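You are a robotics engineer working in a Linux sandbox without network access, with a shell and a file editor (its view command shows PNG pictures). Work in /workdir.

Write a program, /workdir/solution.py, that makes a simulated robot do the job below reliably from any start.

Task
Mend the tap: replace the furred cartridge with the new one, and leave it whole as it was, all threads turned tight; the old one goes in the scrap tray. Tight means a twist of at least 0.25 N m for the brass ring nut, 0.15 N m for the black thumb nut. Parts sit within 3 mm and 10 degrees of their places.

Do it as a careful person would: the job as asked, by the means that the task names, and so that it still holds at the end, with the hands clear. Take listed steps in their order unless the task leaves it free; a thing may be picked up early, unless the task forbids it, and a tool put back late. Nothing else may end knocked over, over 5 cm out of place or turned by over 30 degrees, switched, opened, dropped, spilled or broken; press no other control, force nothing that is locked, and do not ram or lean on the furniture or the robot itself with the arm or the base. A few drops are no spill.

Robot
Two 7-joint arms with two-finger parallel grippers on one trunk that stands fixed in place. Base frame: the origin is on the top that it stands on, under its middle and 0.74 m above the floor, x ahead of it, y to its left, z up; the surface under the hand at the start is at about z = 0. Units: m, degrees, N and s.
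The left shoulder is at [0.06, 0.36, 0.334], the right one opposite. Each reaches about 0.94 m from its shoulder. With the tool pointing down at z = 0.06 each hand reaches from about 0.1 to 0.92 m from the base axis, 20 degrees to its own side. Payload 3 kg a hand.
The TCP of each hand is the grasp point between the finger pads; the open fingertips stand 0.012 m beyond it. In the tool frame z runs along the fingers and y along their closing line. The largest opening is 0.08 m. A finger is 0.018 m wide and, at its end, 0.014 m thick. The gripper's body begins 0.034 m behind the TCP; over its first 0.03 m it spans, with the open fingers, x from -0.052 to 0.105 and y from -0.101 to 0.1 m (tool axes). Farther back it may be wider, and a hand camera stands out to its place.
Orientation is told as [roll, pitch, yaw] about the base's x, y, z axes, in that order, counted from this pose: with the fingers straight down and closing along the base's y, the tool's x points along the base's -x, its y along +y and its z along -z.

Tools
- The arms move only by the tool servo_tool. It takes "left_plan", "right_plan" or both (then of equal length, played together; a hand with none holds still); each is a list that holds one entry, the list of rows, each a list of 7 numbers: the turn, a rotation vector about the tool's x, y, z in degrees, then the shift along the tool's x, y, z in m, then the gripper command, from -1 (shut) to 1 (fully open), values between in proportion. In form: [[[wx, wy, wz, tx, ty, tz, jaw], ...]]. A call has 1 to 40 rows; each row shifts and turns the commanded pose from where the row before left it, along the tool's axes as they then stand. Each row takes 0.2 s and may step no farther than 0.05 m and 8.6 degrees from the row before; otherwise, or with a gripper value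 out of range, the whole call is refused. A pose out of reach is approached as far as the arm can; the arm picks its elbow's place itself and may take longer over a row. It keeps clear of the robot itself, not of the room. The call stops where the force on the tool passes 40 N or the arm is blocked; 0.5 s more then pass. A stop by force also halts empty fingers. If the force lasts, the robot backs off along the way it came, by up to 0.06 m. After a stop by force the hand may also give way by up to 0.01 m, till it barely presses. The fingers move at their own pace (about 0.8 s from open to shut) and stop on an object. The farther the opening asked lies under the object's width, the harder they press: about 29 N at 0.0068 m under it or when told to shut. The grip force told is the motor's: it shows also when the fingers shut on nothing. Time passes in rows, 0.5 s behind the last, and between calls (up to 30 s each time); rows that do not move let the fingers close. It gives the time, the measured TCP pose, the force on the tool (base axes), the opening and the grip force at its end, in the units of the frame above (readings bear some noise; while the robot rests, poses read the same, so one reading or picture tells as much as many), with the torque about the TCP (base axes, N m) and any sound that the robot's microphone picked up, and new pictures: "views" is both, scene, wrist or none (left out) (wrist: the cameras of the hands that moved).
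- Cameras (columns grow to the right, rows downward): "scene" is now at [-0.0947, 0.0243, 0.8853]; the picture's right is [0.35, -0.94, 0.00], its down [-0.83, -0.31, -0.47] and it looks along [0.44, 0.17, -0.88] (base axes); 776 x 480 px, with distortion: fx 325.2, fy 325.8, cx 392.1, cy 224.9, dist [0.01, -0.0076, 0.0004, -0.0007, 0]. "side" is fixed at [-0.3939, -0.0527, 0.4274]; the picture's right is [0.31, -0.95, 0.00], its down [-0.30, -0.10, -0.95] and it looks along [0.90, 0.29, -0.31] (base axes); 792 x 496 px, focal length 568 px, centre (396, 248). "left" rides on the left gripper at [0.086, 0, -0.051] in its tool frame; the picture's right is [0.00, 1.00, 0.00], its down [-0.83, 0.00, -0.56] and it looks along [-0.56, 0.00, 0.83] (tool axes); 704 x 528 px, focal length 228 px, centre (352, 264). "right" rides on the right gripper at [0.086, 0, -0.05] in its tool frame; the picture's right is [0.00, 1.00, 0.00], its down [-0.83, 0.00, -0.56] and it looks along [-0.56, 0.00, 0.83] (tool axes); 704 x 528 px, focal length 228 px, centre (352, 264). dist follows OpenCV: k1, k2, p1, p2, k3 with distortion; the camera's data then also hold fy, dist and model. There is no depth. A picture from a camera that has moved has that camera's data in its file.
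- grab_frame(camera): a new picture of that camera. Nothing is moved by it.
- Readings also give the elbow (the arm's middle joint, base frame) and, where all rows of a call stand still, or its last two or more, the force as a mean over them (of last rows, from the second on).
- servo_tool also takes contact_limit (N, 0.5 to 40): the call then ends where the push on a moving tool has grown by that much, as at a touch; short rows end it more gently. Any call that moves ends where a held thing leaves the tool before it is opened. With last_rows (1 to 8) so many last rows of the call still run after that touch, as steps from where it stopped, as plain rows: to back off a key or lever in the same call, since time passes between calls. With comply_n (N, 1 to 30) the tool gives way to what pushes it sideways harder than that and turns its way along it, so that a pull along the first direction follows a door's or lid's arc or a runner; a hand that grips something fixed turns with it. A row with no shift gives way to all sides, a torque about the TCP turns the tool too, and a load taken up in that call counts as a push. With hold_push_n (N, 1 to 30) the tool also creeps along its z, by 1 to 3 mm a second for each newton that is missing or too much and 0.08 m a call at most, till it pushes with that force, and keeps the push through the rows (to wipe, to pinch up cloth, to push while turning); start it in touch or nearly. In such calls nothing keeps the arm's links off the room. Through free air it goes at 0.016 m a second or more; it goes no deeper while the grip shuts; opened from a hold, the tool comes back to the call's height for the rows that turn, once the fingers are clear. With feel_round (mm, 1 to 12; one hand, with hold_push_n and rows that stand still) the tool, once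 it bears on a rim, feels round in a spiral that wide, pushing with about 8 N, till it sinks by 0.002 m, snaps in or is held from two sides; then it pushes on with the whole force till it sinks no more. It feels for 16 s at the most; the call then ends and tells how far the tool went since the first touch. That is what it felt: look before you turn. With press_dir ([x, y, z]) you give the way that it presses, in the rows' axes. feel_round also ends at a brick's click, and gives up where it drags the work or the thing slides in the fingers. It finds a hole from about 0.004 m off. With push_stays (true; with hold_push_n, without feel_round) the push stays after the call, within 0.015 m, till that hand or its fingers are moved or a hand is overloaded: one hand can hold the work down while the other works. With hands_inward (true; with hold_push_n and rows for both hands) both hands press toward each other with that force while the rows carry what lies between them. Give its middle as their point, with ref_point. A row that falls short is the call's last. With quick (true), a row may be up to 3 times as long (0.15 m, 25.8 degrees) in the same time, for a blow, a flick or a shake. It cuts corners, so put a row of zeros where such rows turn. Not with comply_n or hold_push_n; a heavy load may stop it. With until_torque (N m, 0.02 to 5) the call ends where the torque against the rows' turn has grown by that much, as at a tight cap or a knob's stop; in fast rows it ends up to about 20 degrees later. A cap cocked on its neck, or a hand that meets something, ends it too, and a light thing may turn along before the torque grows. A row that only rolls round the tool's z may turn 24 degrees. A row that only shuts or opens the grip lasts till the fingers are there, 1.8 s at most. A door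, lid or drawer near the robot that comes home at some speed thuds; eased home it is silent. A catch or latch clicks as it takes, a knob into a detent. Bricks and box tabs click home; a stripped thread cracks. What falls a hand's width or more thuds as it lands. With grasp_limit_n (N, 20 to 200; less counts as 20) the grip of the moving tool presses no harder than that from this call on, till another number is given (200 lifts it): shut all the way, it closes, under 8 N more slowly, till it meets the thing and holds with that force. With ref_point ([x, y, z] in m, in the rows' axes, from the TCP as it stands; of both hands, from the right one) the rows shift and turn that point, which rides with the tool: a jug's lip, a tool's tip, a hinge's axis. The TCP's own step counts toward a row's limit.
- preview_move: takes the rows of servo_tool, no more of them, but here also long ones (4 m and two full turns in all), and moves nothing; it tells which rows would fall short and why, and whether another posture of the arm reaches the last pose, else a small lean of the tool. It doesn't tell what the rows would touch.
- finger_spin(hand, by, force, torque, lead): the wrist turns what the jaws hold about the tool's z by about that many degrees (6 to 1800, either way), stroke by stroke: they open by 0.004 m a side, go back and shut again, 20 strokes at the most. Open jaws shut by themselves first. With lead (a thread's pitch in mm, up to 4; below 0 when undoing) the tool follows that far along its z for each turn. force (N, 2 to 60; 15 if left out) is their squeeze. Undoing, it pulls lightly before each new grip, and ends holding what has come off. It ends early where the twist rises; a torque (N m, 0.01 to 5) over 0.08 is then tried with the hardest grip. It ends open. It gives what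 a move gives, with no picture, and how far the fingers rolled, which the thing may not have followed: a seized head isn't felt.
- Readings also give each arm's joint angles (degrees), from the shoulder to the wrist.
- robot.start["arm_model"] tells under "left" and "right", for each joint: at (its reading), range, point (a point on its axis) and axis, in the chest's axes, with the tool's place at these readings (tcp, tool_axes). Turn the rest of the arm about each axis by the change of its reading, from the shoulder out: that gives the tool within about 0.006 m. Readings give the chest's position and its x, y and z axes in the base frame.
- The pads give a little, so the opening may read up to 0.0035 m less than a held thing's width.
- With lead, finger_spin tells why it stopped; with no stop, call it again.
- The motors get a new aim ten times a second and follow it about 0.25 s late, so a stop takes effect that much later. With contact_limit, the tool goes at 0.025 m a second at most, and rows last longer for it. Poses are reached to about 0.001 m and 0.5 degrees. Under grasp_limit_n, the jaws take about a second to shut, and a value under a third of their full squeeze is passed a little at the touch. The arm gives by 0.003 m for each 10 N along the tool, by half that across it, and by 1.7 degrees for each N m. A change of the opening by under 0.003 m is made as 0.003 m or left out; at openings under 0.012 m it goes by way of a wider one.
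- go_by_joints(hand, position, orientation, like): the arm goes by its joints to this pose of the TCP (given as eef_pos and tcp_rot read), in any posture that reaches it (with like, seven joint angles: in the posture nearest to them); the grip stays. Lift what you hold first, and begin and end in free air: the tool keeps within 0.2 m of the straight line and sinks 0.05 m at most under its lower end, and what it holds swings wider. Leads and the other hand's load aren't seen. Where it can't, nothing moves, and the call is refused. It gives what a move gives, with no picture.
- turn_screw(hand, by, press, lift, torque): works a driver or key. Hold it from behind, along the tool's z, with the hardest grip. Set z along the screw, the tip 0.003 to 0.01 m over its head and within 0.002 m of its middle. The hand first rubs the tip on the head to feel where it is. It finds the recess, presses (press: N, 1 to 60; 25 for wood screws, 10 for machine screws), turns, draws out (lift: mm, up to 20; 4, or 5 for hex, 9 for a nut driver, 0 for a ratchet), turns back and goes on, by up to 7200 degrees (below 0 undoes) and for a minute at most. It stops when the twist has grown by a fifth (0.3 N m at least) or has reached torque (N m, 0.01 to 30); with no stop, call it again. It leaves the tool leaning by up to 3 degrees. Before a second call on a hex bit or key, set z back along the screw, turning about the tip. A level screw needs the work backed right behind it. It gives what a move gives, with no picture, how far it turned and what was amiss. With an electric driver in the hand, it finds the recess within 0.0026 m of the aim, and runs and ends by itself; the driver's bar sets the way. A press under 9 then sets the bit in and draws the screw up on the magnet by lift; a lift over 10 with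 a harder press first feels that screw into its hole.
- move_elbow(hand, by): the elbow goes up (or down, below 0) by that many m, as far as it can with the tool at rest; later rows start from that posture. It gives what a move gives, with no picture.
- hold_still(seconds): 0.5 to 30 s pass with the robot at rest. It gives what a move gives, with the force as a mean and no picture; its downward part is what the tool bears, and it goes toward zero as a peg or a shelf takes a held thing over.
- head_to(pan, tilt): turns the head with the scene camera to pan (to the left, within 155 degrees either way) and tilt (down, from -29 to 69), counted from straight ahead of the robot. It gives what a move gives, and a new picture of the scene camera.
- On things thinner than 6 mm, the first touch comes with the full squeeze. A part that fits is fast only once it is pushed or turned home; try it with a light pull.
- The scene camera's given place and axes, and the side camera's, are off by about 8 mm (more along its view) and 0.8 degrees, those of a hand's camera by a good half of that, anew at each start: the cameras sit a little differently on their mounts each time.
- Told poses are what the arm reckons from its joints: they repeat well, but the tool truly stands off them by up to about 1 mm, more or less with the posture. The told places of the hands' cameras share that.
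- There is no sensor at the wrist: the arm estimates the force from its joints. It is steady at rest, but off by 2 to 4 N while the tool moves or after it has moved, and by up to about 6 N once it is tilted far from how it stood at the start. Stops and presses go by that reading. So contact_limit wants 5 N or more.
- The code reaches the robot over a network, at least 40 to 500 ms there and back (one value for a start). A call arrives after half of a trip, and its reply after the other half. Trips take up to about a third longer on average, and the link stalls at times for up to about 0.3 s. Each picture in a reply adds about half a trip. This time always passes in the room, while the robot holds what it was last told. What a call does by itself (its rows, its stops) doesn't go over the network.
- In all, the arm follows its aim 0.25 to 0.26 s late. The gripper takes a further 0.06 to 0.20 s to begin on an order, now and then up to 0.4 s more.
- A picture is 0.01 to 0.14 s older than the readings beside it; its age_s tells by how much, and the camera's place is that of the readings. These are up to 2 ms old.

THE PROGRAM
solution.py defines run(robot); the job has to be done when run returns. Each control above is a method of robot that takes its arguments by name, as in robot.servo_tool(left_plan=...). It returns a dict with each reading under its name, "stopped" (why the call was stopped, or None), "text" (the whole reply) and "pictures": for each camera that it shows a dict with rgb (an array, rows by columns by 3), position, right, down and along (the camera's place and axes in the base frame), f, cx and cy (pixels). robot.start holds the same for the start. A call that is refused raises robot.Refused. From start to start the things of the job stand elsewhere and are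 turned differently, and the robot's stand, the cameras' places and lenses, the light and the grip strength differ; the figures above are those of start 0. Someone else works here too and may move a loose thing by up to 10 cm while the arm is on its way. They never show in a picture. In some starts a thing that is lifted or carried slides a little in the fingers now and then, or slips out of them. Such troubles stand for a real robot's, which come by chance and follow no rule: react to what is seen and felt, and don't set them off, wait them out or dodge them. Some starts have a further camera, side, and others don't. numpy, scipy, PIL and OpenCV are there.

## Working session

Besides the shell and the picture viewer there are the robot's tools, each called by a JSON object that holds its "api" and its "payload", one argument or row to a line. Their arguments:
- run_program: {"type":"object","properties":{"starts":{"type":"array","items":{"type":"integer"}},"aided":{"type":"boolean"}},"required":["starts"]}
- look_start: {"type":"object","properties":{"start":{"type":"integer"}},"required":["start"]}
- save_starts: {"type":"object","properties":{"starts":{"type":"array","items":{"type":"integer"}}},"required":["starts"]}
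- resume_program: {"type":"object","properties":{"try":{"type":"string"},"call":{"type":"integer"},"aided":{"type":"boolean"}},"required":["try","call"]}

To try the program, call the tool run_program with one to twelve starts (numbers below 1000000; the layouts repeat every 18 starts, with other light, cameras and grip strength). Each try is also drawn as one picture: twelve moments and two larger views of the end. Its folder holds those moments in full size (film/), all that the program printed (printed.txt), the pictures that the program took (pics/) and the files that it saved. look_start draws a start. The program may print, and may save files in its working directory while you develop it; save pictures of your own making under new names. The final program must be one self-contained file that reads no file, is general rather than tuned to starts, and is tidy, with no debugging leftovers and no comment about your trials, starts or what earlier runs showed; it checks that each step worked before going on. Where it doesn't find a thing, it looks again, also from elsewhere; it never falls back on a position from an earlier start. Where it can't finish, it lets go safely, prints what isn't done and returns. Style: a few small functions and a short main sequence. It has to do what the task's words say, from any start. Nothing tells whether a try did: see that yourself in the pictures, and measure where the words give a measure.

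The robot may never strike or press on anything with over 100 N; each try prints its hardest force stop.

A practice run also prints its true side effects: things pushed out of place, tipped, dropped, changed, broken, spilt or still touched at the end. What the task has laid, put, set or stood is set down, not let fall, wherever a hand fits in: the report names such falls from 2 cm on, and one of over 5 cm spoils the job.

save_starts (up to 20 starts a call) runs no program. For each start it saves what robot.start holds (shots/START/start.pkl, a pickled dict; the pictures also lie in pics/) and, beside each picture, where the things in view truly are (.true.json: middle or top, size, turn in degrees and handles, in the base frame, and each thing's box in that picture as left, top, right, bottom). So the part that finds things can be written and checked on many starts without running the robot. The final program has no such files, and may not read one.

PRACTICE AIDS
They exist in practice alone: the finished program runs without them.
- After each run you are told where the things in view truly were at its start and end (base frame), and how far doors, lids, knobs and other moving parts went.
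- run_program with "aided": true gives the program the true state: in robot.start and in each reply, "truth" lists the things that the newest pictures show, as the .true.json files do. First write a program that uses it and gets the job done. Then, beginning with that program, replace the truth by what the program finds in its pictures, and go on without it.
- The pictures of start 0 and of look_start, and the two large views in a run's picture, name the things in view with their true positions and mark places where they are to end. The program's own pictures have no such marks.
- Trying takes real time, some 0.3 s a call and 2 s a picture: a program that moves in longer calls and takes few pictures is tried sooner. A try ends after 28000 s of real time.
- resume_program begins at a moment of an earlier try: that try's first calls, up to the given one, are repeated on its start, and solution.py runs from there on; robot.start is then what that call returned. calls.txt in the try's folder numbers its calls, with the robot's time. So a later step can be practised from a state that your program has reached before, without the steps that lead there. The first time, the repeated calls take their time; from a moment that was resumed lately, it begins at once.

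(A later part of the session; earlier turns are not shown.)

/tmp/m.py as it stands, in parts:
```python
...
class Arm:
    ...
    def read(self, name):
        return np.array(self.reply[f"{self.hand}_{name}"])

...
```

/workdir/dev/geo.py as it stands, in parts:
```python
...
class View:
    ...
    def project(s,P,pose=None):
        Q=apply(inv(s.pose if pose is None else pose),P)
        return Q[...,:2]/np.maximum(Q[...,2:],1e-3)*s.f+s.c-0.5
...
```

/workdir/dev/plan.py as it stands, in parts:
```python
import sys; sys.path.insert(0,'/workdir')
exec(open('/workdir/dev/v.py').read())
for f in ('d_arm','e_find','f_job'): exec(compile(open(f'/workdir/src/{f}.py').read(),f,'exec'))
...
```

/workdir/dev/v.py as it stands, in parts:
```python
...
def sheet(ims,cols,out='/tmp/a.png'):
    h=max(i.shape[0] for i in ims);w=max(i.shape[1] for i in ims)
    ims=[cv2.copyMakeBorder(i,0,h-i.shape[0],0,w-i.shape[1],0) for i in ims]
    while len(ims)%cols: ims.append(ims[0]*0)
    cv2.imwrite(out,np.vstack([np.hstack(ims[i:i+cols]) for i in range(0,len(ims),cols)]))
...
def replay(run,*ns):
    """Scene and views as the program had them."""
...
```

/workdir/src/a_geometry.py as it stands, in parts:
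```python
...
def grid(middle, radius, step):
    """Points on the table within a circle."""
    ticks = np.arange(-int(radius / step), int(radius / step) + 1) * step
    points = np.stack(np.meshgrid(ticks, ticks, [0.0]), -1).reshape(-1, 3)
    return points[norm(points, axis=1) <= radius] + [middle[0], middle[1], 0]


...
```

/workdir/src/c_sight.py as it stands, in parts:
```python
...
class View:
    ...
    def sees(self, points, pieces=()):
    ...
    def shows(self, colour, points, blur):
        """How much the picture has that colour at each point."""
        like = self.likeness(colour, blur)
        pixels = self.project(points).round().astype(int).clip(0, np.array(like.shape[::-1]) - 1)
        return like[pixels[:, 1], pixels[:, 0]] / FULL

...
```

```bash
cd /workdir; grep -B1 "= bare" runs/025_start137/log.txt | grep -v "^--" | paste - - | awk '{print $3,$7}' | tr '\n' ' '; cat > /tmp/k8.py <<'EOF'
exec(open('/workdir/dev/v.py').read())
import re
ims=[]
L=open('/workdir/runs/025_start137/log.txt').read().split('\n')
for a,b in list(zip(L,L[1:])):
    if '= bare' in b and len(ims)<8:
        n=int(a.split('v')[-1]); at=np.array(eval(b[b.index('['):]))/1000
        S,(v,)=replay('025_start137',n); p=[p for p in S.parts if p.name==v.d['load']][0]
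        pts=grid(at,p.size/2+.02,.004); pts=pts[v.sees(pts)]; bad=v.shows('table',pts,2)<.1
        im=v.d['rgb'][:,:,::-1].copy(); im=cv2.resize(im,None,fx=2,fy=2); uv=v.project(pts)*2
        for u,k in zip(uv,bad): cv2.circle(im,tuple(u.round().astype(int)),1,(255,0,255) if k else (0,255,0),-1) if k or True else 0
        c=v.project(at[None])[0]*2; x,y=c.astype(int); ims.append(im[max(0,y-200):y+200,x-200:x+200])
sheet(ims,4)
EOF
python3 /tmp/k8.py
```

```text
v020 0 v023 25 v024 36 v025 31 v026 20 v027 61 v028 32 v029 37 v030 42 v031 44 v032 30 v033 29 v034 48 v035 42 
```

View /tmp/a.png

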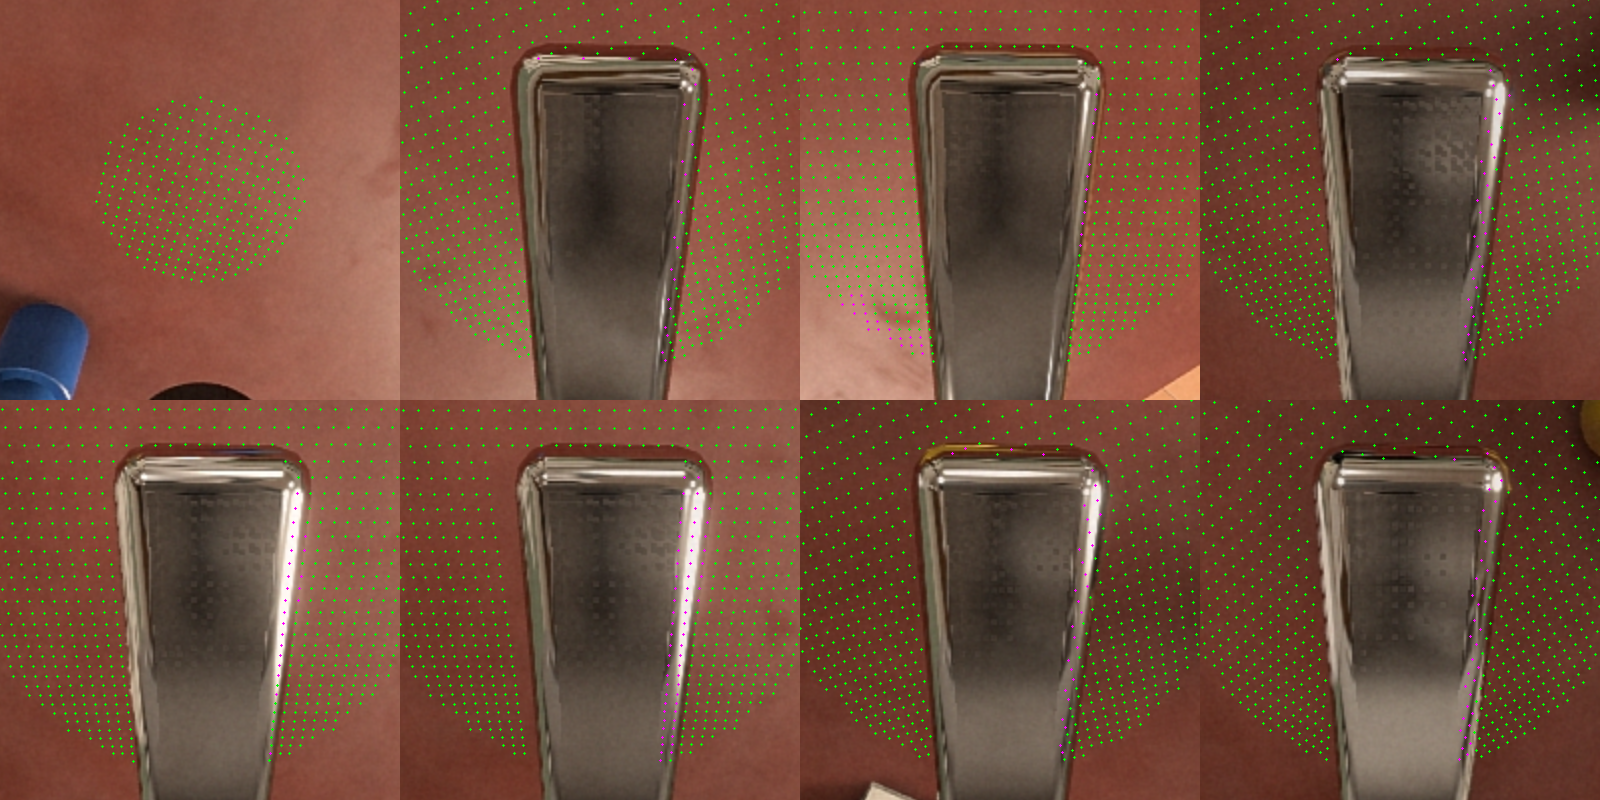

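```bash
cd /workdir && wc -l src/*.py && cat build.sh && cat src/d_arm.py
```

```text
  132 src/a_geometry.py
  229 src/b_things.py
  221 src/c_sight.py
  256 src/d_arm.py
  198 src/e_find.py
  393 src/f_job.py
 1429 total
#!/bin/bash
# build.sh [dev files...] : solution.py = sources (+ development hooks)
cd /workdir && cat src/[a-f]_*.py "$@" > solution.py && python3 -c "import ast;ast.parse(open('solution.py').read())" && wc -l solution.py


# --------------------------------------------------------------------- arm

def lean(tool):
    return tilt(tool @ DOWN)


def hover(tool):
    """Where the straight, slow approach to a pose begins."""
    return tool @ twist((0, 0, -np.clip(0.2 - tool[2, 3], 0.035, 0.09) - lean(tool) / 1500))


def stages(way, bend, roll):
    """Joint angles along a way, so close that no joint bends and the tool doesn't roll by more between them."""
    return [way[0]] + [joints for a, b in zip(way, way[1:]) for joints in
                       np.linspace(a, b, int((abs(b - a) / ([bend] * 6 + [roll])).max()) + 2)[1:]]


class Arm:
    """One arm: its readings, its kinematics and its moves.

    grasp is the load's pose in the tool's frame; mount corrects the told pose of the hand's camera.
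    aim is the pose that it last set out for; mishaps are such poses after which something went wrong.
    """

    def __init__(self, robot, hand):
        self.robot, self.hand, self.reply = robot, hand, robot.start
        self.model = {key: np.array(value) for key, value in robot.start["arm_model"][hand].items()}
        self.chest, self.home = np.eye(4), np.eye(4)
        self.chest[:3] = np.c_[np.transpose(robot.start["chest axes"]), robot.start["chest position"]]
        self.home[:3] = np.c_[self.model["tool_axes"].T, self.model["tcp"]]
        self.screws = np.zeros((7, 4, 4))
        self.screws[:, :3, :3] = np.cross(np.eye(3), self.model["axis"][:, None])
        self.screws[:, :3, 3] = np.cross(self.model["point"], self.model["axis"])
        self.shoulder, self.side = apply(self.chest, self.model["point"][0]), self.model["axis"][0, 2]
        self.jaw, self.mount, self.calibrated = 1.0, np.eye(4), False
        self.load = self.grasp = self.held_gap = None
        self.aim, self.mishaps = self.pose, []
        self.bearing = heading(self.pose[:3, 3] - self.shoulder)
        self.choose_parking([0.4], np.zeros((1, 3)))

    def choose_parking(self, heights, points):
        """Where the arm waits: drawn in, near the bearing that it began at, and as high as there is room."""
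        for z, turn in product(heights, (0, 8, -8, 16, -16, 24, -24)):
            goal = pose((*self.shoulder[:2], z), self.bearing + turn) @ pose(0.34 * X) @ DOWN
            if (joints := self.solve(goal)) is not None and self.clearance(joints, points, 0.08) > 0.025:
                self.parking, self.points_at_rest = goal, self.points(joints)
                return

    def read(self, name):
        return np.array(self.reply[f"{self.hand}_{name}"])

    @property
    def pose(self):
        return pose(self.read("eef_pos"), *self.read("tcp_rot")[::-1]) @ DOWN

    @property
    def gap(self):
        return float(self.read("finger_gap"))

    @property
    def parked(self):
        return apart(self.pose, self.parking) < 0.02

    @property
    def slipped(self):
        return self.load and ("left the tool" in (self.reply["stopped"] or "") or abs(self.gap - self.held_gap) > 0.004)

    def forward(self, joints):
        """The tool's pose, and each joint's place and axis."""
        angles = np.radians(joints - self.model["at"])[:, None, None]
        steps = np.eye(4) + np.sin(angles) * self.screws + (1 - np.cos(angles)) * self.screws @ self.screws
        links = np.array(list(accumulate(steps, np.matmul, initial=self.chest)))[1:]
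        places, axes = [np.einsum("jik,jk->ji", links[:, :3, :3], self.model[key]) for key in ("point", "axis")]
        return links[-1] @ self.home, places + links[:, :3, 3], axes

    def refine(self, joints, goal):
        """Joint angles for a pose, found from a guess with the third joint left as it is, or None."""
        for _ in range(14):
            tool, places, axes = self.forward(joints)
            error = np.r_[goal[:3, 3] - tool[:3, 3], turn_of(goal @ inv(tool))]
            if norm(error) < 2e-4:
                return joints
            jacobian = np.c_[np.cross(axes, tool[:3, 3] - places), axes].T * [1, 1, 0, 1, 1, 1, 1]
            step = jacobian.T @ np.linalg.solve(jacobian @ jacobian.T + 1e-4 * np.eye(6), error)
            joints = joints + np.degrees(step) / max(1, abs(step).max() / 0.4)
        return None

    def room(self, joints):
        return np.minimum(joints - self.model["range"][:, 0], self.model["range"][:, 1] - joints)

    def solve(self, goal):
        """Joint angles for a pose, with the elbow straight up and clear of the limits, or None."""
        bearing = heading(goal[:3, 3] - 0.2 * goal[:3, 2] - self.shoulder)
        roll = bearing + 90 - heading(goal[:3, 1] + goal[:3, 2] * goal[2, 1] / (1.001 - goal[2, 2]))
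        joints = self.refine(np.array([self.side * bearing, 0, 0, 140, 0, 40, self.side * roll]), goal)
        if joints is None:
            return None
        middle = self.model["range"].mean(1)
        joints = (joints - middle + 180) % 360 + middle - 180
        return joints if (self.room(joints) > [20, 10, 0, 0.5, 15, 12, 10]).all() and joints[3] > 35 else None

    def wrist(self, joints):
        """The tool's pose, and the middles of balls of 0.07 m that cover the wrist, the forearm and the elbow."""
        tool, places, _ = self.forward(joints)
        return tool, np.array([tool[:3, 3] - 0.155 * tool[:3, 2], tool[:3, 3] - 0.23 * tool[:3, 2],
                               *np.linspace(places[5], places[3], 4)])

    def points(self, joints):
        """Points that stand for this hand, wrist and shoulder, for the other arm to keep clear of."""
        tool, balls = self.wrist(joints)
        shoulder = self.shoulder + np.r_[np.outer((-0.07, 0.07), self.forward(joints)[2][1]), np.outer((0, -0.1, -0.2), Z)]
        hand, spokes = hand_points(self.gap), Rotation.create_group("I").apply(X)
        return np.concatenate([apply(tool, hand), *(balls[:, None] + 0.07 * spokes), *(shoulder[:, None] + 0.1 * spokes)])

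    def hand_clearance(self, tool, points, gap):
        """How near the hand and its load come to the points, and the gripper's body to the table."""
        local = apply(inv(tool), points[cdist([tool[:3, 3] - 0.04 * tool[:3, 2]], points)[0] < 0.16])
        of_load = box_distance(apply(inv(self.grasp), local), self.load.low, self.load.high) if self.load else 1
        return min(hand_distance(local, gap), of_load, bottom(tool, BODY_CORNERS))

    def clearance(self, joints, points, gap):
        """The same for all of the arm from the elbow on."""
        tool, balls = self.wrist(joints)
        return min(self.hand_clearance(tool, points, gap), cdist(balls, points).min() - 0.07, balls[:, 2].min() - 0.07)

    def mishaps_near(self, goal):
        return sum(apart(goal, mishap) < 0.04 and turned(goal, mishap) < 25 for mishap in self.mishaps)

    def cost(self, goal, points, gap, margin):
        """How awkward it is to come down to a pose; infinite if it is out of reach or too near the points."""
        if self.hand_clearance(goal, points, gap) < margin or (low := self.solve(goal)) is None:
            return np.inf
        high = self.solve(hover(goal))
        if high is None or self.clearance(high, points, gap) < 0.022 or self.solve(between(goal, hover(goal), 0.5)) is None:
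            return np.inf
        if any(self.clearance(joints, points, gap) < margin for joints in np.linspace(low, high, 4, endpoint=False)):
            return np.inf
        strain = 1 - np.minimum(self.room(low), self.room(high)) / [30, 20, 1, 8, 30, 20, 60]
        return strain.clip(0).sum() + abs(high[6] - self.read("joint angles")[6]) / 400 + 2 * self.mishaps_near(hover(goal))

    def call(self, tool, **options):
        """Use a tool of the robot; tell why it stopped, if it did."""
        self.reply = getattr(self.robot, tool)(**options)
        if self.slipped:
            raise Retry(f"the {self.load.name} slipped")
        return self.reply["stopped"] or ""

    def follow(self, path, **options):
        """Run through the poses, one a row."""
        steps = [inv(a) @ b for a, b in zip([self.pose] + path, path)]
        rows = [[*np.degrees(turn_of(step)).tolist(), *step[:3, 3].tolist(), self.jaw] for step in steps]
        for first in range(0, len(rows), 40):
            plan = {f"{self.hand}_plan": [rows[first:first + 40]]}
            if stopped := self.call("servo_tool", views="none", **plan, **options):
                return stopped
        return ""

    def move(self, goal, step=0.012, **options):
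        start = self.pose
        rows = int(max(apart(start, goal) / step, turned(start, goal) / 6)) + 1
        return self.follow([between(start, goal, (k + 1) / rows) for k in range(rows)], **options)

    def settle(self, goal, within=0.0005):
        """Go straight to a pose, in a few goes if need be."""
        for _ in range(4):
            if apart(self.pose, goal) < within and turned(self.pose, goal) < 1200 * within:
                return
            if stopped := self.move(goal):
                raise Retry(f"the {self.hand} hand was stopped ({stopped})")
        if apart(self.pose, goal) > 0.004:
            raise Retry(f"the {self.hand} hand fell short")

    def creep(self, goal, force=7):
        """Go slowly toward a pose till something is touched; tell how far short it ended."""
        for _ in range(2):
            self.move(goal, step=0.005, contact_limit=force)
            if apart(self.pose, goal) < 0.005:
                break
        return apart(self.pose, goal)

    def wind_back(self, way):
        """Roll the hand back, so that the wrist has room for strokes that way (1 is clockwise)."""
        start, angle = self.pose, self.side * (self.model["range"][6].mean() - self.read("joint angles")[6]) - 100 * way
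        self.follow([start @ pose(yaw=roll) for roll in np.linspace(0, angle, int(abs(angle) / 8) + 2)[1:]])

    def jaws(self, gap):
        self.jaw = float(np.clip(gap / 0.04 - 1, -1, 1))
        self.follow([self.pose])

    def close_on(self, goal, width):
        """From over a pose, come down to it and shut the jaws on something of that width."""
        if self.creep(goal) > 0.004:
            raise Retry("the fingers met something on the way down")
        self.settle(goal)
        self.jaws(0)
        if abs(self.gap - width) > 0.004:
            raise Retry("the jaws did not get what they were to take")

    def hold(self, part, grasp):
        self.load, self.grasp, self.held_gap, self.jaw, part.pose = part, grasp, self.gap, -1.0, None

    def withdraw(self):
        self.jaws(opening(self.gap))
        self.move(hover(self.pose))

    def let_go(self):
        self.load.pose, self.load = self.pose @ self.grasp, None
        self.withdraw()

    def in_free_air(self, joints, points):
        tool = self.forward(joints)[0]
        lowest = bottom(tool @ self.grasp, self.load.corners) if self.load else tool[2, 3]
        return lowest > 0.05 and self.clearance(joints, points, self.gap) > 0.02

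    def route(self, goal, points):
        """The lowest and straightest clear way to over a pose, as joint angles to pass, or None."""
        now = self.read("joint angles")
        for detour, height in product((0, -0.07, 0.07, -0.14, 0.14), np.arange(0.1, 0.5, 0.025)):
            first, last = [raised(end, max(0, height - end[2, 3])) for end in (self.pose, goal)]
            way = [self.refine(now, first), self.solve(last)]
            if way[0] is None or self.room(way[0]).min() < (-3 if lean(first) < 3 else 1):
                way[0] = now
            if detour and way[1] is not None:
                halfway = self.forward(np.mean(way, axis=0))[0]
                outward = pose(yaw=heading(halfway[:3, 3] - self.shoulder))[:3, 0]
                way.insert(1, self.solve(twist(detour * outward) @ halfway))
            if all(joints is not None for joints in way) and all(self.in_free_air(joints, points) for joints in stages(way, 4, 10)):
                return way
        return None

    def swing(self, joints):
        """Go by the joints to a posture; if that is refused, follow the same way in rows."""
        tool = self.forward(joints)[0]
        orientation = Rotation.from_matrix((tool @ DOWN)[:3, :3]).as_euler("xyz", degrees=True)
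        try:
            stopped = self.call("go_by_joints", hand=self.hand, position=tool[:3, 3].tolist(),
                                orientation=orientation.tolist(), like=joints.tolist())
        except self.robot.Refused:
            stopped = self.follow([self.forward(on)[0] for on in stages([self.read("joint angles"), joints], 1, 3)[1:]])
        if stopped or apart(self.pose, tool) > 0.02:
            raise Retry(f"the {self.hand} hand did not get there ({stopped or 'out of reach'})")

    def travel(self, goal, points):
        """Rise, go across by the joints in short stages, and come down to a pose."""
        self.aim = goal
        if apart(self.pose, goal) < 0.015 and turned(self.pose, goal) < 16:
            return self.settle(goal, 0.0015)
        if (way := self.route(goal, points)) is None:
            raise Retry("there is no free way for the hand")
        if (rise := self.forward(way[0])[0][2, 3] - self.pose[2, 3]) > 0.005:
            self.move(raised(self.pose, rise))
        for joints in stages([self.read("joint angles")] + way[1:], 60, 360)[1:]:
            self.swing(joints)
        self.settle(goal, 0.0015)
```

```bash
cd /workdir && cat src/f_job.py
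```

```text
# ---------------------------------------------------------------- handling

LEANS = np.array([pose(pitch=pitch) @ DOWN for pitch in TILTS])
PALM = 0.1245   # the lowest the TCP can be on the tap's axis with the palm clear of the stem


def unrest(part, where):
    """How badly a part is set down in a pose: best so that it ends upright, else square on its side or its head."""
    steady = 0.85 * np.degrees(np.arctan2(part.high[1], part.high[2] / 2))
    return tilt(where) if tilt(where) < steady else 90 + abs((tilt(where) + 45) % 90 - 45) + tilt(where) / 20


def landings(part, grasp):
    """The tool poses that set a part down on the base frame's origin, the most upright first."""
    load, tips, body = [(LEANS[:, 2, :3] @ points.T).min(1) for points in (apply(grasp, part.corners), FINGERTIPS, BODY_CORNERS)]
    low = np.minimum(load, tips - 0.001)
    tools = LEANS.copy()
    tools[:, :3, 3] = np.c_[-(LEANS[:, :2, :3] @ part.middle(grasp)), -low]
    return sorted(tools[body - low > 0.006], key=lambda tool: unrest(part, tool @ grasp))


class Handler(Lookout):
    """Takes parts up however they lie, and sets them down upright."""

    def square_grip(self, part, where):
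        """The worker's best pose to take a part for mounting, if it stood there, or None."""
        scene, arm, gap = self.scene, self.worker, opening(part.width)
        around_tap = self.obstacles(arm, part, scene.tap, *scene.stack())
        points = around_tap if scene.on_tap(where) else self.obstacles(arm, part)
        grips = part.square_grips() if tilt(where) < 1 else []
        costs = [arm.cost(where @ grip, points, gap, 0.004) for grip in grips]
        if part.sides:
            costs = [cost + arm.cost(scene.seat(part) @ grip, around_tap, gap, 0.004) + 0.3 * bool(k)
                     for k, (cost, grip) in enumerate(zip(costs, grips))]
        return where @ grips[np.argmin(costs)] if min(costs, default=np.inf) < np.inf else None

    def spots(self, arm, part, upright):
        """Free places for an arm in the worker's easy reach. Best are those with room, near the tap, away from its spout."""
        scene, places = self.scene, self.scene.table
        reach, own_reach = [norm(places[:, :2] - hand.shoulder[:2], axis=1) for hand in (self.worker, arm)]
        free, roomy = [KDTree(scene.obstacles(*without)[:, :2]).query(places[:, :2])[0] for without in ([part], scene.parts)]
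        offsets = apply(inv(scene.tap.pose), places)
        merit = (6 * np.minimum(roomy, scene.from_edge(places)).clip(max=0.13) - norm(offsets, axis=1)
                 + 20 * free.clip(max=0.05 + part.high.max() if upright else 0.12)
                 - 0.3 * (offsets[:, 0] / norm(offsets, axis=1).clip(0.01)).clip(0))
        usable = (places[:, 0] > 0.18) & (np.minimum(reach, own_reach) > 0.36) & (reach < 0.72) & (own_reach < 0.78)
        for other in scene.parts:
            if other is not part and other.pose is not None and tilt(other.pose) > 1 and other is not scene.old:
                usable &= norm(places - other.pose[:3, 3], axis=1) > 0.18
        best = places[usable][np.argsort(-merit[usable])]
        return best[np.sort(np.unique((best / 0.05).round(), axis=0, return_index=True)[1])][:15]

    def placing(self, arm, part, grasp, places=None):
        """The tool pose that sets a part down best, on one of the places or else on a free spot, or None."""
        points, free = self.obstacles(arm, part), places is None
        for tool in landings(part, grasp)[::2]:
            upright = tilt(tool @ grasp) < 1
            for place in self.spots(arm, part, upright) if free else places:
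                goals = [pose(place, yaw) @ tool for yaw in YAWS]
                # What is left lying is taken up best from the side.
                outward = (place - self.worker.shoulder) * (1, 1, 0)
                costs = [arm.cost(goal, points, opening(part.width), 0.005) + 2 * abs(outward @ (goal @ grasp)[:3, 2])
                         for goal in goals]
                for k in np.argsort(costs)[:3]:
                    if costs[k] < 2.5 and not (free and upright and self.square_grip(part, goals[k] @ grasp) is None):
                        if not arm.load or arm.route(hover(goals[k]), points):
                            return goals[k]
        return None

    def needs_two_hands(self, part):
        """One hand can't right a part on its head, or the lever on its side."""
        return tilt(part.pose) > (60 if part is self.scene.lever else 150)

    def any_grip(self, part):
        """The arm, tool pose and width that take a part so that it can be set down best, or None."""
        points, options = {arm: self.obstacles(arm, part) for arm in self.arms}, []
        for goal, width in part.grips():
            room = self.worker.hand_clearance(goal, points[self.worker], opening(width))
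            grasp = inv(goal) @ part.pose
            if room > 0.001 and (tools := landings(part, grasp)):
                if self.needs_two_hands(part):
                    drawback = 6 * (not part.counter_grips(grasp, width))
                else:
                    drawback = unrest(part, tools[0] @ grasp) / 15 + 2 * (width != part.width)
                drawback += lean(goal) / 30 - 300 * min(room, 0.007)
                options += [(drawback + 2 * (arm is not self.worker), arm, goal, width) for arm in self.arms]
        costed = ((drawback + arm.cost(goal, points[arm], opening(width), 0.001), arm, goal, width)
                  for drawback, arm, goal, width in sorted(options, key=lambda option: option[0]))
        for _, arm, goal, width in sorted(islice((option for option in costed if option[0] < np.inf), 12), key=lambda option: option[0]):
            if self.placing(arm, part, inv(goal) @ part.pose) is not None:
                return arm, goal, width
        return None

    def take(self, part):
        """Pick a part up: squarely and with the worker if that can be done."""
        goal, before = self.square_grip(part, part.pose), part.pose
        grip = self.any_grip(part) if goal is None else (self.worker, goal, part.width)
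        if grip is None:
            self.make_room(part)
            raise Retry(f"there was no room to take the {part.name}")
        arm, goal, width = grip
        self.use(arm)
        arm.jaws(opening(width))
        self.go(hover(goal))
        if not self.check_on(part):
            raise Retry(f"the {part.name} is not where it was")
        grasp = inv(goal) @ before
        goal, on_tap = part.pose @ inv(grasp), self.scene.on_tap(part.pose)
        goal = raised(goal, max(0, PALM - goal[2, 3]) * on_tap)
        self.use(arm)
        self.go(hover(goal))
        arm.close_on(goal, width)
        if on_tap and part.pitch and part.pose[2, 3] < part.seat + part.bears + 0.004:
            self.unscrew(part)
        arm.hold(part, grasp)
        if arm.move(hover(arm.pose), step=0.008):
            raise Retry(f"the {part.name} does not come up")

    def spin(self, part, by, torque, anew=True):
        """Turn a nut with the fingers, and tell why that stopped. To begin anew, the open hand is set back on the axis."""
        arm, axis, way, foot = self.arm, self.scene.tap.pose[:2, 3], np.sign(by).item(), part.pose[2, 3]
        if anew or norm(arm.pose[:2, 3] - axis) > 0.002:
            arm.jaws(part.width + 0.012)
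            arm.wind_back(way)
            height = max(foot + part.hold, PALM + part.pitch * max(by, 0) / 360)
            arm.settle(pose((*axis, height), heading(arm.pose[:3, 1]) - 90) @ DOWN)
        stopped = arm.call("finger_spin", hand=arm.hand, by=by, lead=1000 * part.pitch * way, force=20, torque=torque)
        arm.jaw = min(arm.gap / 0.04 - 1, 1.0)
        part.pose = raised(part.pose, np.clip(-way * part.pitch, part.seat - foot, part.seat + part.bears - foot))
        if "hold nothing" in stopped:
            raise Retry(f"the fingers lost the {part.name}")
        return stopped

    def unscrew(self, part):
        if not any("come off" in self.spin(part, -360, 1.0, anew=turn > 0) for turn in range(9)):
            raise Retry(f"the {part.name} does not come off")

    def tighten(self, part):
        """Turn a nut till it stands its twist without giving way, and then pull it harder once more."""
        for turn in range(9):
            if "torque asked" in self.spin(part, 360, part.torque, anew=turn > 0) and self.arm.reply["fingers rolled"] < 30:
                return self.spin(part, 90, 1.8 * part.torque)
        raise Retry(f"the {part.name} does not get tight")

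    def bring(self, places=None):
        """Carry the load to over one of the places, or else over a spot that is still bare; tell the pose to set it down."""
        arm, scene = self.arm, self.scene
        while (goal := self.placing(arm, arm.load, arm.grasp, places)) is not None:
            self.go(hover(goal))
            spot = arm.load.middle(goal @ arm.grasp) * (1, 1, 0)
            if places or self.is_bare(spot, arm.load.size / 2 + 0.02):
                return goal
            scene.table = scene.table[norm(scene.table - spot, axis=1) > 0.12]
        raise GiveUp(f"there is no place for the {arm.load.name}")

    def put(self, places=None):
        part = self.arm.load
        self.arm.creep(self.bring(places) @ twist(0.003 * Z))
        self.arm.let_go()
        if tilt(part.pose) < 3 and part is not self.scene.new:
            self.check_on(part)
        else:
            self.find(part, part.middle(part.pose))

    def meeting(self):
        """Where to hold the load out, and how the other hand then takes it from its top; or None."""
        giver, taker, points = self.arm, self.other(self.arm), self.scene.obstacles()
        part, gap = giver.load, opening(giver.load.width)
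        grips = part.counter_grips(giver.grasp, giver.gap)
        for z, x, y, spin in product(np.arange(0.15, 0.45, 0.05), (0.4, 0.3, 0.5), (0, 0.15, -0.15), range(0, 360, 45)):
            where = pose((x, y, z), roll=90 * np.sign(giver.shoulder[1])) @ pose(yaw=spin)
            offer = where @ inv(giver.grasp)
            if grips and giver.cost(offer, points, giver.gap, 0.04) < 1.5:
                hand = giver.points(giver.solve(offer))
                for goal in (where @ grip for grip in grips):
                    if (max(taker.cost(goal, points, gap, 0.04), taker.cost(goal, hand, gap, 0.002)) < 1.5
                            and taker.route(hover(goal), np.r_[points, hand]) and giver.route(offer, self.in_the_way())):
                        return offer, inv(goal) @ where
        return None

    def hand_over(self, offer, grasp):
        giver, taker, part = self.arm, self.other(self.arm), self.arm.load
        self.go(offer)
        self.arm, goal = taker, giver.pose @ giver.grasp @ inv(grasp)
        self.go(hover(goal))
        taker.close_on(goal, part.width)
        taker.hold(part, grasp)
        giver.load = None
        giver.withdraw()
        self.use(taker)

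    def ways_out(self, part):
        """The shifts that slide a part clear: first those that bring it within reach, then those to more room."""
        scene, body, grips = self.scene, apply(part.pose, part.points), list(part.grips())[::3]
        points = {arm: self.obstacles(arm, part) for arm in self.arms}
        others = KDTree(scene.obstacles(part))

        def drawback(way):
            within_reach = any(arm.cost(twist(way) @ goal, points[arm], opening(width), 0.005) < np.inf
                               for goal, width in grips for arm in self.arms)
            return not within_reach, -others.query(body.mean(0) + way + 0.06 * Z)[0]

        ways = [length * pose(yaw=yaw)[:3, 0] for yaw in YAWS for length in (0.025, 0.05, 0.08, 0.12)]
        return sorted((way for way in ways if scene.from_edge(body + way).min() > 0.03 and others.query(
            np.concatenate([body + way * share + 0.005 * Z for share in (0.2, 0.4, 0.6, 0.8, 1)]))[0].min() > 0.004), key=drawback)

    def touches(self, part):
        """The poses in which shut fingers bear on a part's top, the most upright first."""
        body = apply(part.pose, part.points)
        top = body[body[:, 2] > body[:, 2].max() - 0.002]
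        for lean_to, yaw, aside in product(LEANS, YAWS, (0, 0.7, -0.7)):
            tool = pose(yaw=yaw) @ lean_to
            tips, ahead = apply(tool, FINGERTIPS), pose(yaw=yaw)[:3, 0]
            point = top.mean(0) + aside * ahead * np.ptp(top @ ahead) / 2
            yield twist(point - tips[tips[:, 2].argmin()]) @ tool

    def drag(self, part):
        """Press on a part with shut fingers and draw it away; tell whether there was room for that."""
        points, ways = {arm: self.obstacles(arm, part) for arm in self.arms}, self.ways_out(part)
        starts = ((arm, tool) for tool in self.touches(part) for arm in (self.worker, self.other(self.worker))
                  if arm.cost(tool, points[arm], 0, 0.002) < 2)
        for way, (arm, start) in product(ways, islice(starts, 30)):
            if all(arm.cost(twist(way * share) @ start, points[arm], 0, 0.002) < np.inf for share in (0.5, 1)):
                self.use(arm)
                arm.jaws(0)
                self.go(hover(start))
                arm.mishaps.append(arm.aim)
                arm.creep(start)
                path = [twist(way * share) @ arm.pose for share in np.linspace(-0.4, 1, 35).clip(0)]
                arm.follow(path, hold_push_n=6, press_dir=(-start[2, :3]).tolist())
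                arm.move(hover(raised(arm.pose, 0.005)))
                arm.jaws(0.08)
                self.find(part, part.middle(part.pose) + way)
                return True
        return False

    def make_room(self, part):
        """Take away a part that stands near a part, or else draw that one out of its tight place."""
        scene = self.scene
        loose = [other for other in scene.parts if other is not part and not scene.on_tap(other.pose) and not scene.in_tray(other)]
        for other in sorted(loose, key=lambda other: apart(other.pose, part.pose)):
            if apart(other.pose, part.pose) < 0.14 and self.any_grip(other):
                self.take(other)
                return self.put()
        if apply(part.pose, part.corners)[:, 2].max() > 0.075 or not self.drag(part):
            part.pose = None

    def relay(self, part):
        """Bring a part a step nearer to standing upright on a free spot."""
        two_hands = self.needs_two_hands(part)
        for arm in self.arms if two_hands else []:
            if not arm.calibrated:
                self.use(arm)
            arm.jaws(opening(part.width))
        self.take(part)
        if two_hands and (meeting := self.meeting()):
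            self.hand_over(*meeting)
        self.put()

    def after_slip(self, arm):
        """Keep hold of a slipped part only if it is still in the fingers and would fall far."""
        part, arm.load = arm.load, None
        arm.follow([arm.pose] * 10)
        where = arm.pose @ arm.grasp
        if arm.gap > 0.004 and bottom(where, part.corners) > (0.16 if self.scene.on_tap(where) else 0.03):
            arm.hold(part, arm.grasp)

    def recover(self):
        """After a mishap: free the hands, set down what is still held, and find what is lost."""
        if self.scene.table is None:
            return
        near = (max(self.arms, key=lambda arm: (bool(arm.load), arm is self.arm))).pose[:3, 3]
        for arm in self.arms:
            if arm.slipped:
                self.after_slip(arm)
            if abs(arm.read("joint angles")[2]) > 45:
                arm.call("move_elbow", hand=arm.hand, by=0.3)
            if not arm.load and not arm.parked:
                arm.withdraw()
        for arm in self.arms:
            if part := arm.load:
                arm.move(hover(arm.pose), step=0.008)
                self.use(arm)
                self.put()
                self.inspect(part, part.pose[:3, 3])
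        self.find_missing(near)


# --------------------------------------------------------------------- job

class Fitter(Handler):
    """The steps of the job. Each goes by how things stand, so it can be begun again after a mishap."""

    def make_ready(self, part, may_stay_on_tap):
        """See that a part stands where the worker can take it squarely."""
        for _ in range(6):
            if self.square_grip(part, part.pose) is not None and (may_stay_on_tap or not self.scene.on_tap(part.pose)):
                return
            self.relay(part)
        raise GiveUp(f"the {part.name} can't be stood upright")

    def take_off(self, part):
        self.make_ready(part, may_stay_on_tap=False)

    def scrap(self, part):
        tray = self.scene.tray
        if self.scene.in_tray(part) and not self.any_grip(part):
            return
        self.make_ready(part, may_stay_on_tap=True)
        self.take(part)
        self.bring([apply(tray.pose, 0.004 * Z)])
        self.check_on(tray)
        self.put([apply(tray.pose, 0.004 * Z)])
        if not self.scene.in_tray(part):
            raise Retry(f"the {part.name} is not in the tray")

    def insert(self, goal):
        """Lower the load on to the tap; where it is held up, feel for the way in."""
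        arm, bearing, at = self.arm, goal[2, 3] + self.arm.load.bears, goal
        arm.settle(hover(goal), 0.0015)
        for _ in range(4):
            arm.creep(twist((*(at - goal)[:2, 3], bearing - 0.003 - goal[2, 3])) @ goal)
            if arm.pose[2, 3] < bearing + 0.002:
                return
            arm.follow([arm.pose] * 4, hold_push_n=8, feel_round=3)
            at = arm.pose
        if arm.pose[2, 3] > bearing + 0.005:
            raise Retry(f"the {arm.load.name} does not go on")

    def fit_on(self, part):
        scene, arm, seat = self.scene, self.worker, self.scene.seat(part)
        self.make_ready(part, may_stay_on_tap=True)
        self.take(part)
        points = self.obstacles(arm, scene.tap, *scene.stack())
        seats = [seat @ pose(yaw=yaw) for yaw in ([0] if part.sides else YAWS)]
        seated = min(seats, key=lambda seated: arm.cost(seated @ inv(arm.grasp), points, arm.gap, 0.004))
        self.go(hover(seated @ inv(arm.grasp)))
        self.check_grasp()
        self.insert(seated @ inv(arm.grasp))
        if part.pitch:
            part.pose, arm.load = raised(seat, part.bears), None
            self.tighten(part)
        else:
            arm.creep(raised(arm.pose, -0.006), part.push)
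        part.pose, arm.load = seat, None
        arm.withdraw()
        self.check_on(part)
        if apart(part.pose, seat) > 0.004 or part.pose[2, 3] > part.seat + 0.002 or turned(part.pose, seat) > 8:
            raise Retry(f"the {part.name} is not on its seat")

    def attempt(self, step, *arguments):
        for attempt in range(12):
            try:
                if attempt:
                    self.recover()
                return step(*arguments)
            except (Retry, self.robot.Refused) as trouble:
                print(f"Trying again: {trouble}.")
                if self.arm:
                    self.arm.mishaps.append(self.arm.aim)
        raise GiveUp("too much went wrong")

    def stand_clear(self):
        """Lower what is still held till it touches, let go, and lift the hands away."""
        for arm in self.arms:
            with suppress(Retry, self.robot.Refused):
                if arm.load:
                    arm.creep(raised(arm.pose, -bottom(arm.pose @ arm.grasp, arm.load.corners)))
            with suppress(Retry, self.robot.Refused):
                arm.load = None
                if not arm.parked:
                    arm.withdraw()
                    arm.move(raised(arm.pose, max(0, HIGH - arm.pose[2, 3])))


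def run(robot):
    fitter = Fitter(robot)
    scene = fitter.scene
    outer = [scene.knob, scene.lever, scene.cover, scene.ring]
    steps = ([(fitter.take_off, part) for part in outer] + [(fitter.scrap, scene.old)]
             + [(fitter.fit_on, part) for part in [scene.new] + outer[::-1]])
    try:
        fitter.attempt(fitter.survey)
        while steps:
            fitter.attempt(*steps[0])
            steps.pop(0)
        print("The tap is mended.")
    except GiveUp as reason:
        left = ", ".join(f"{step.__name__.replace('_', ' ')} the {part.name}" for step, part in steps)
        print(f"Stopped: {reason}. Not done: {left}.")
    fitter.stand_clear()
```

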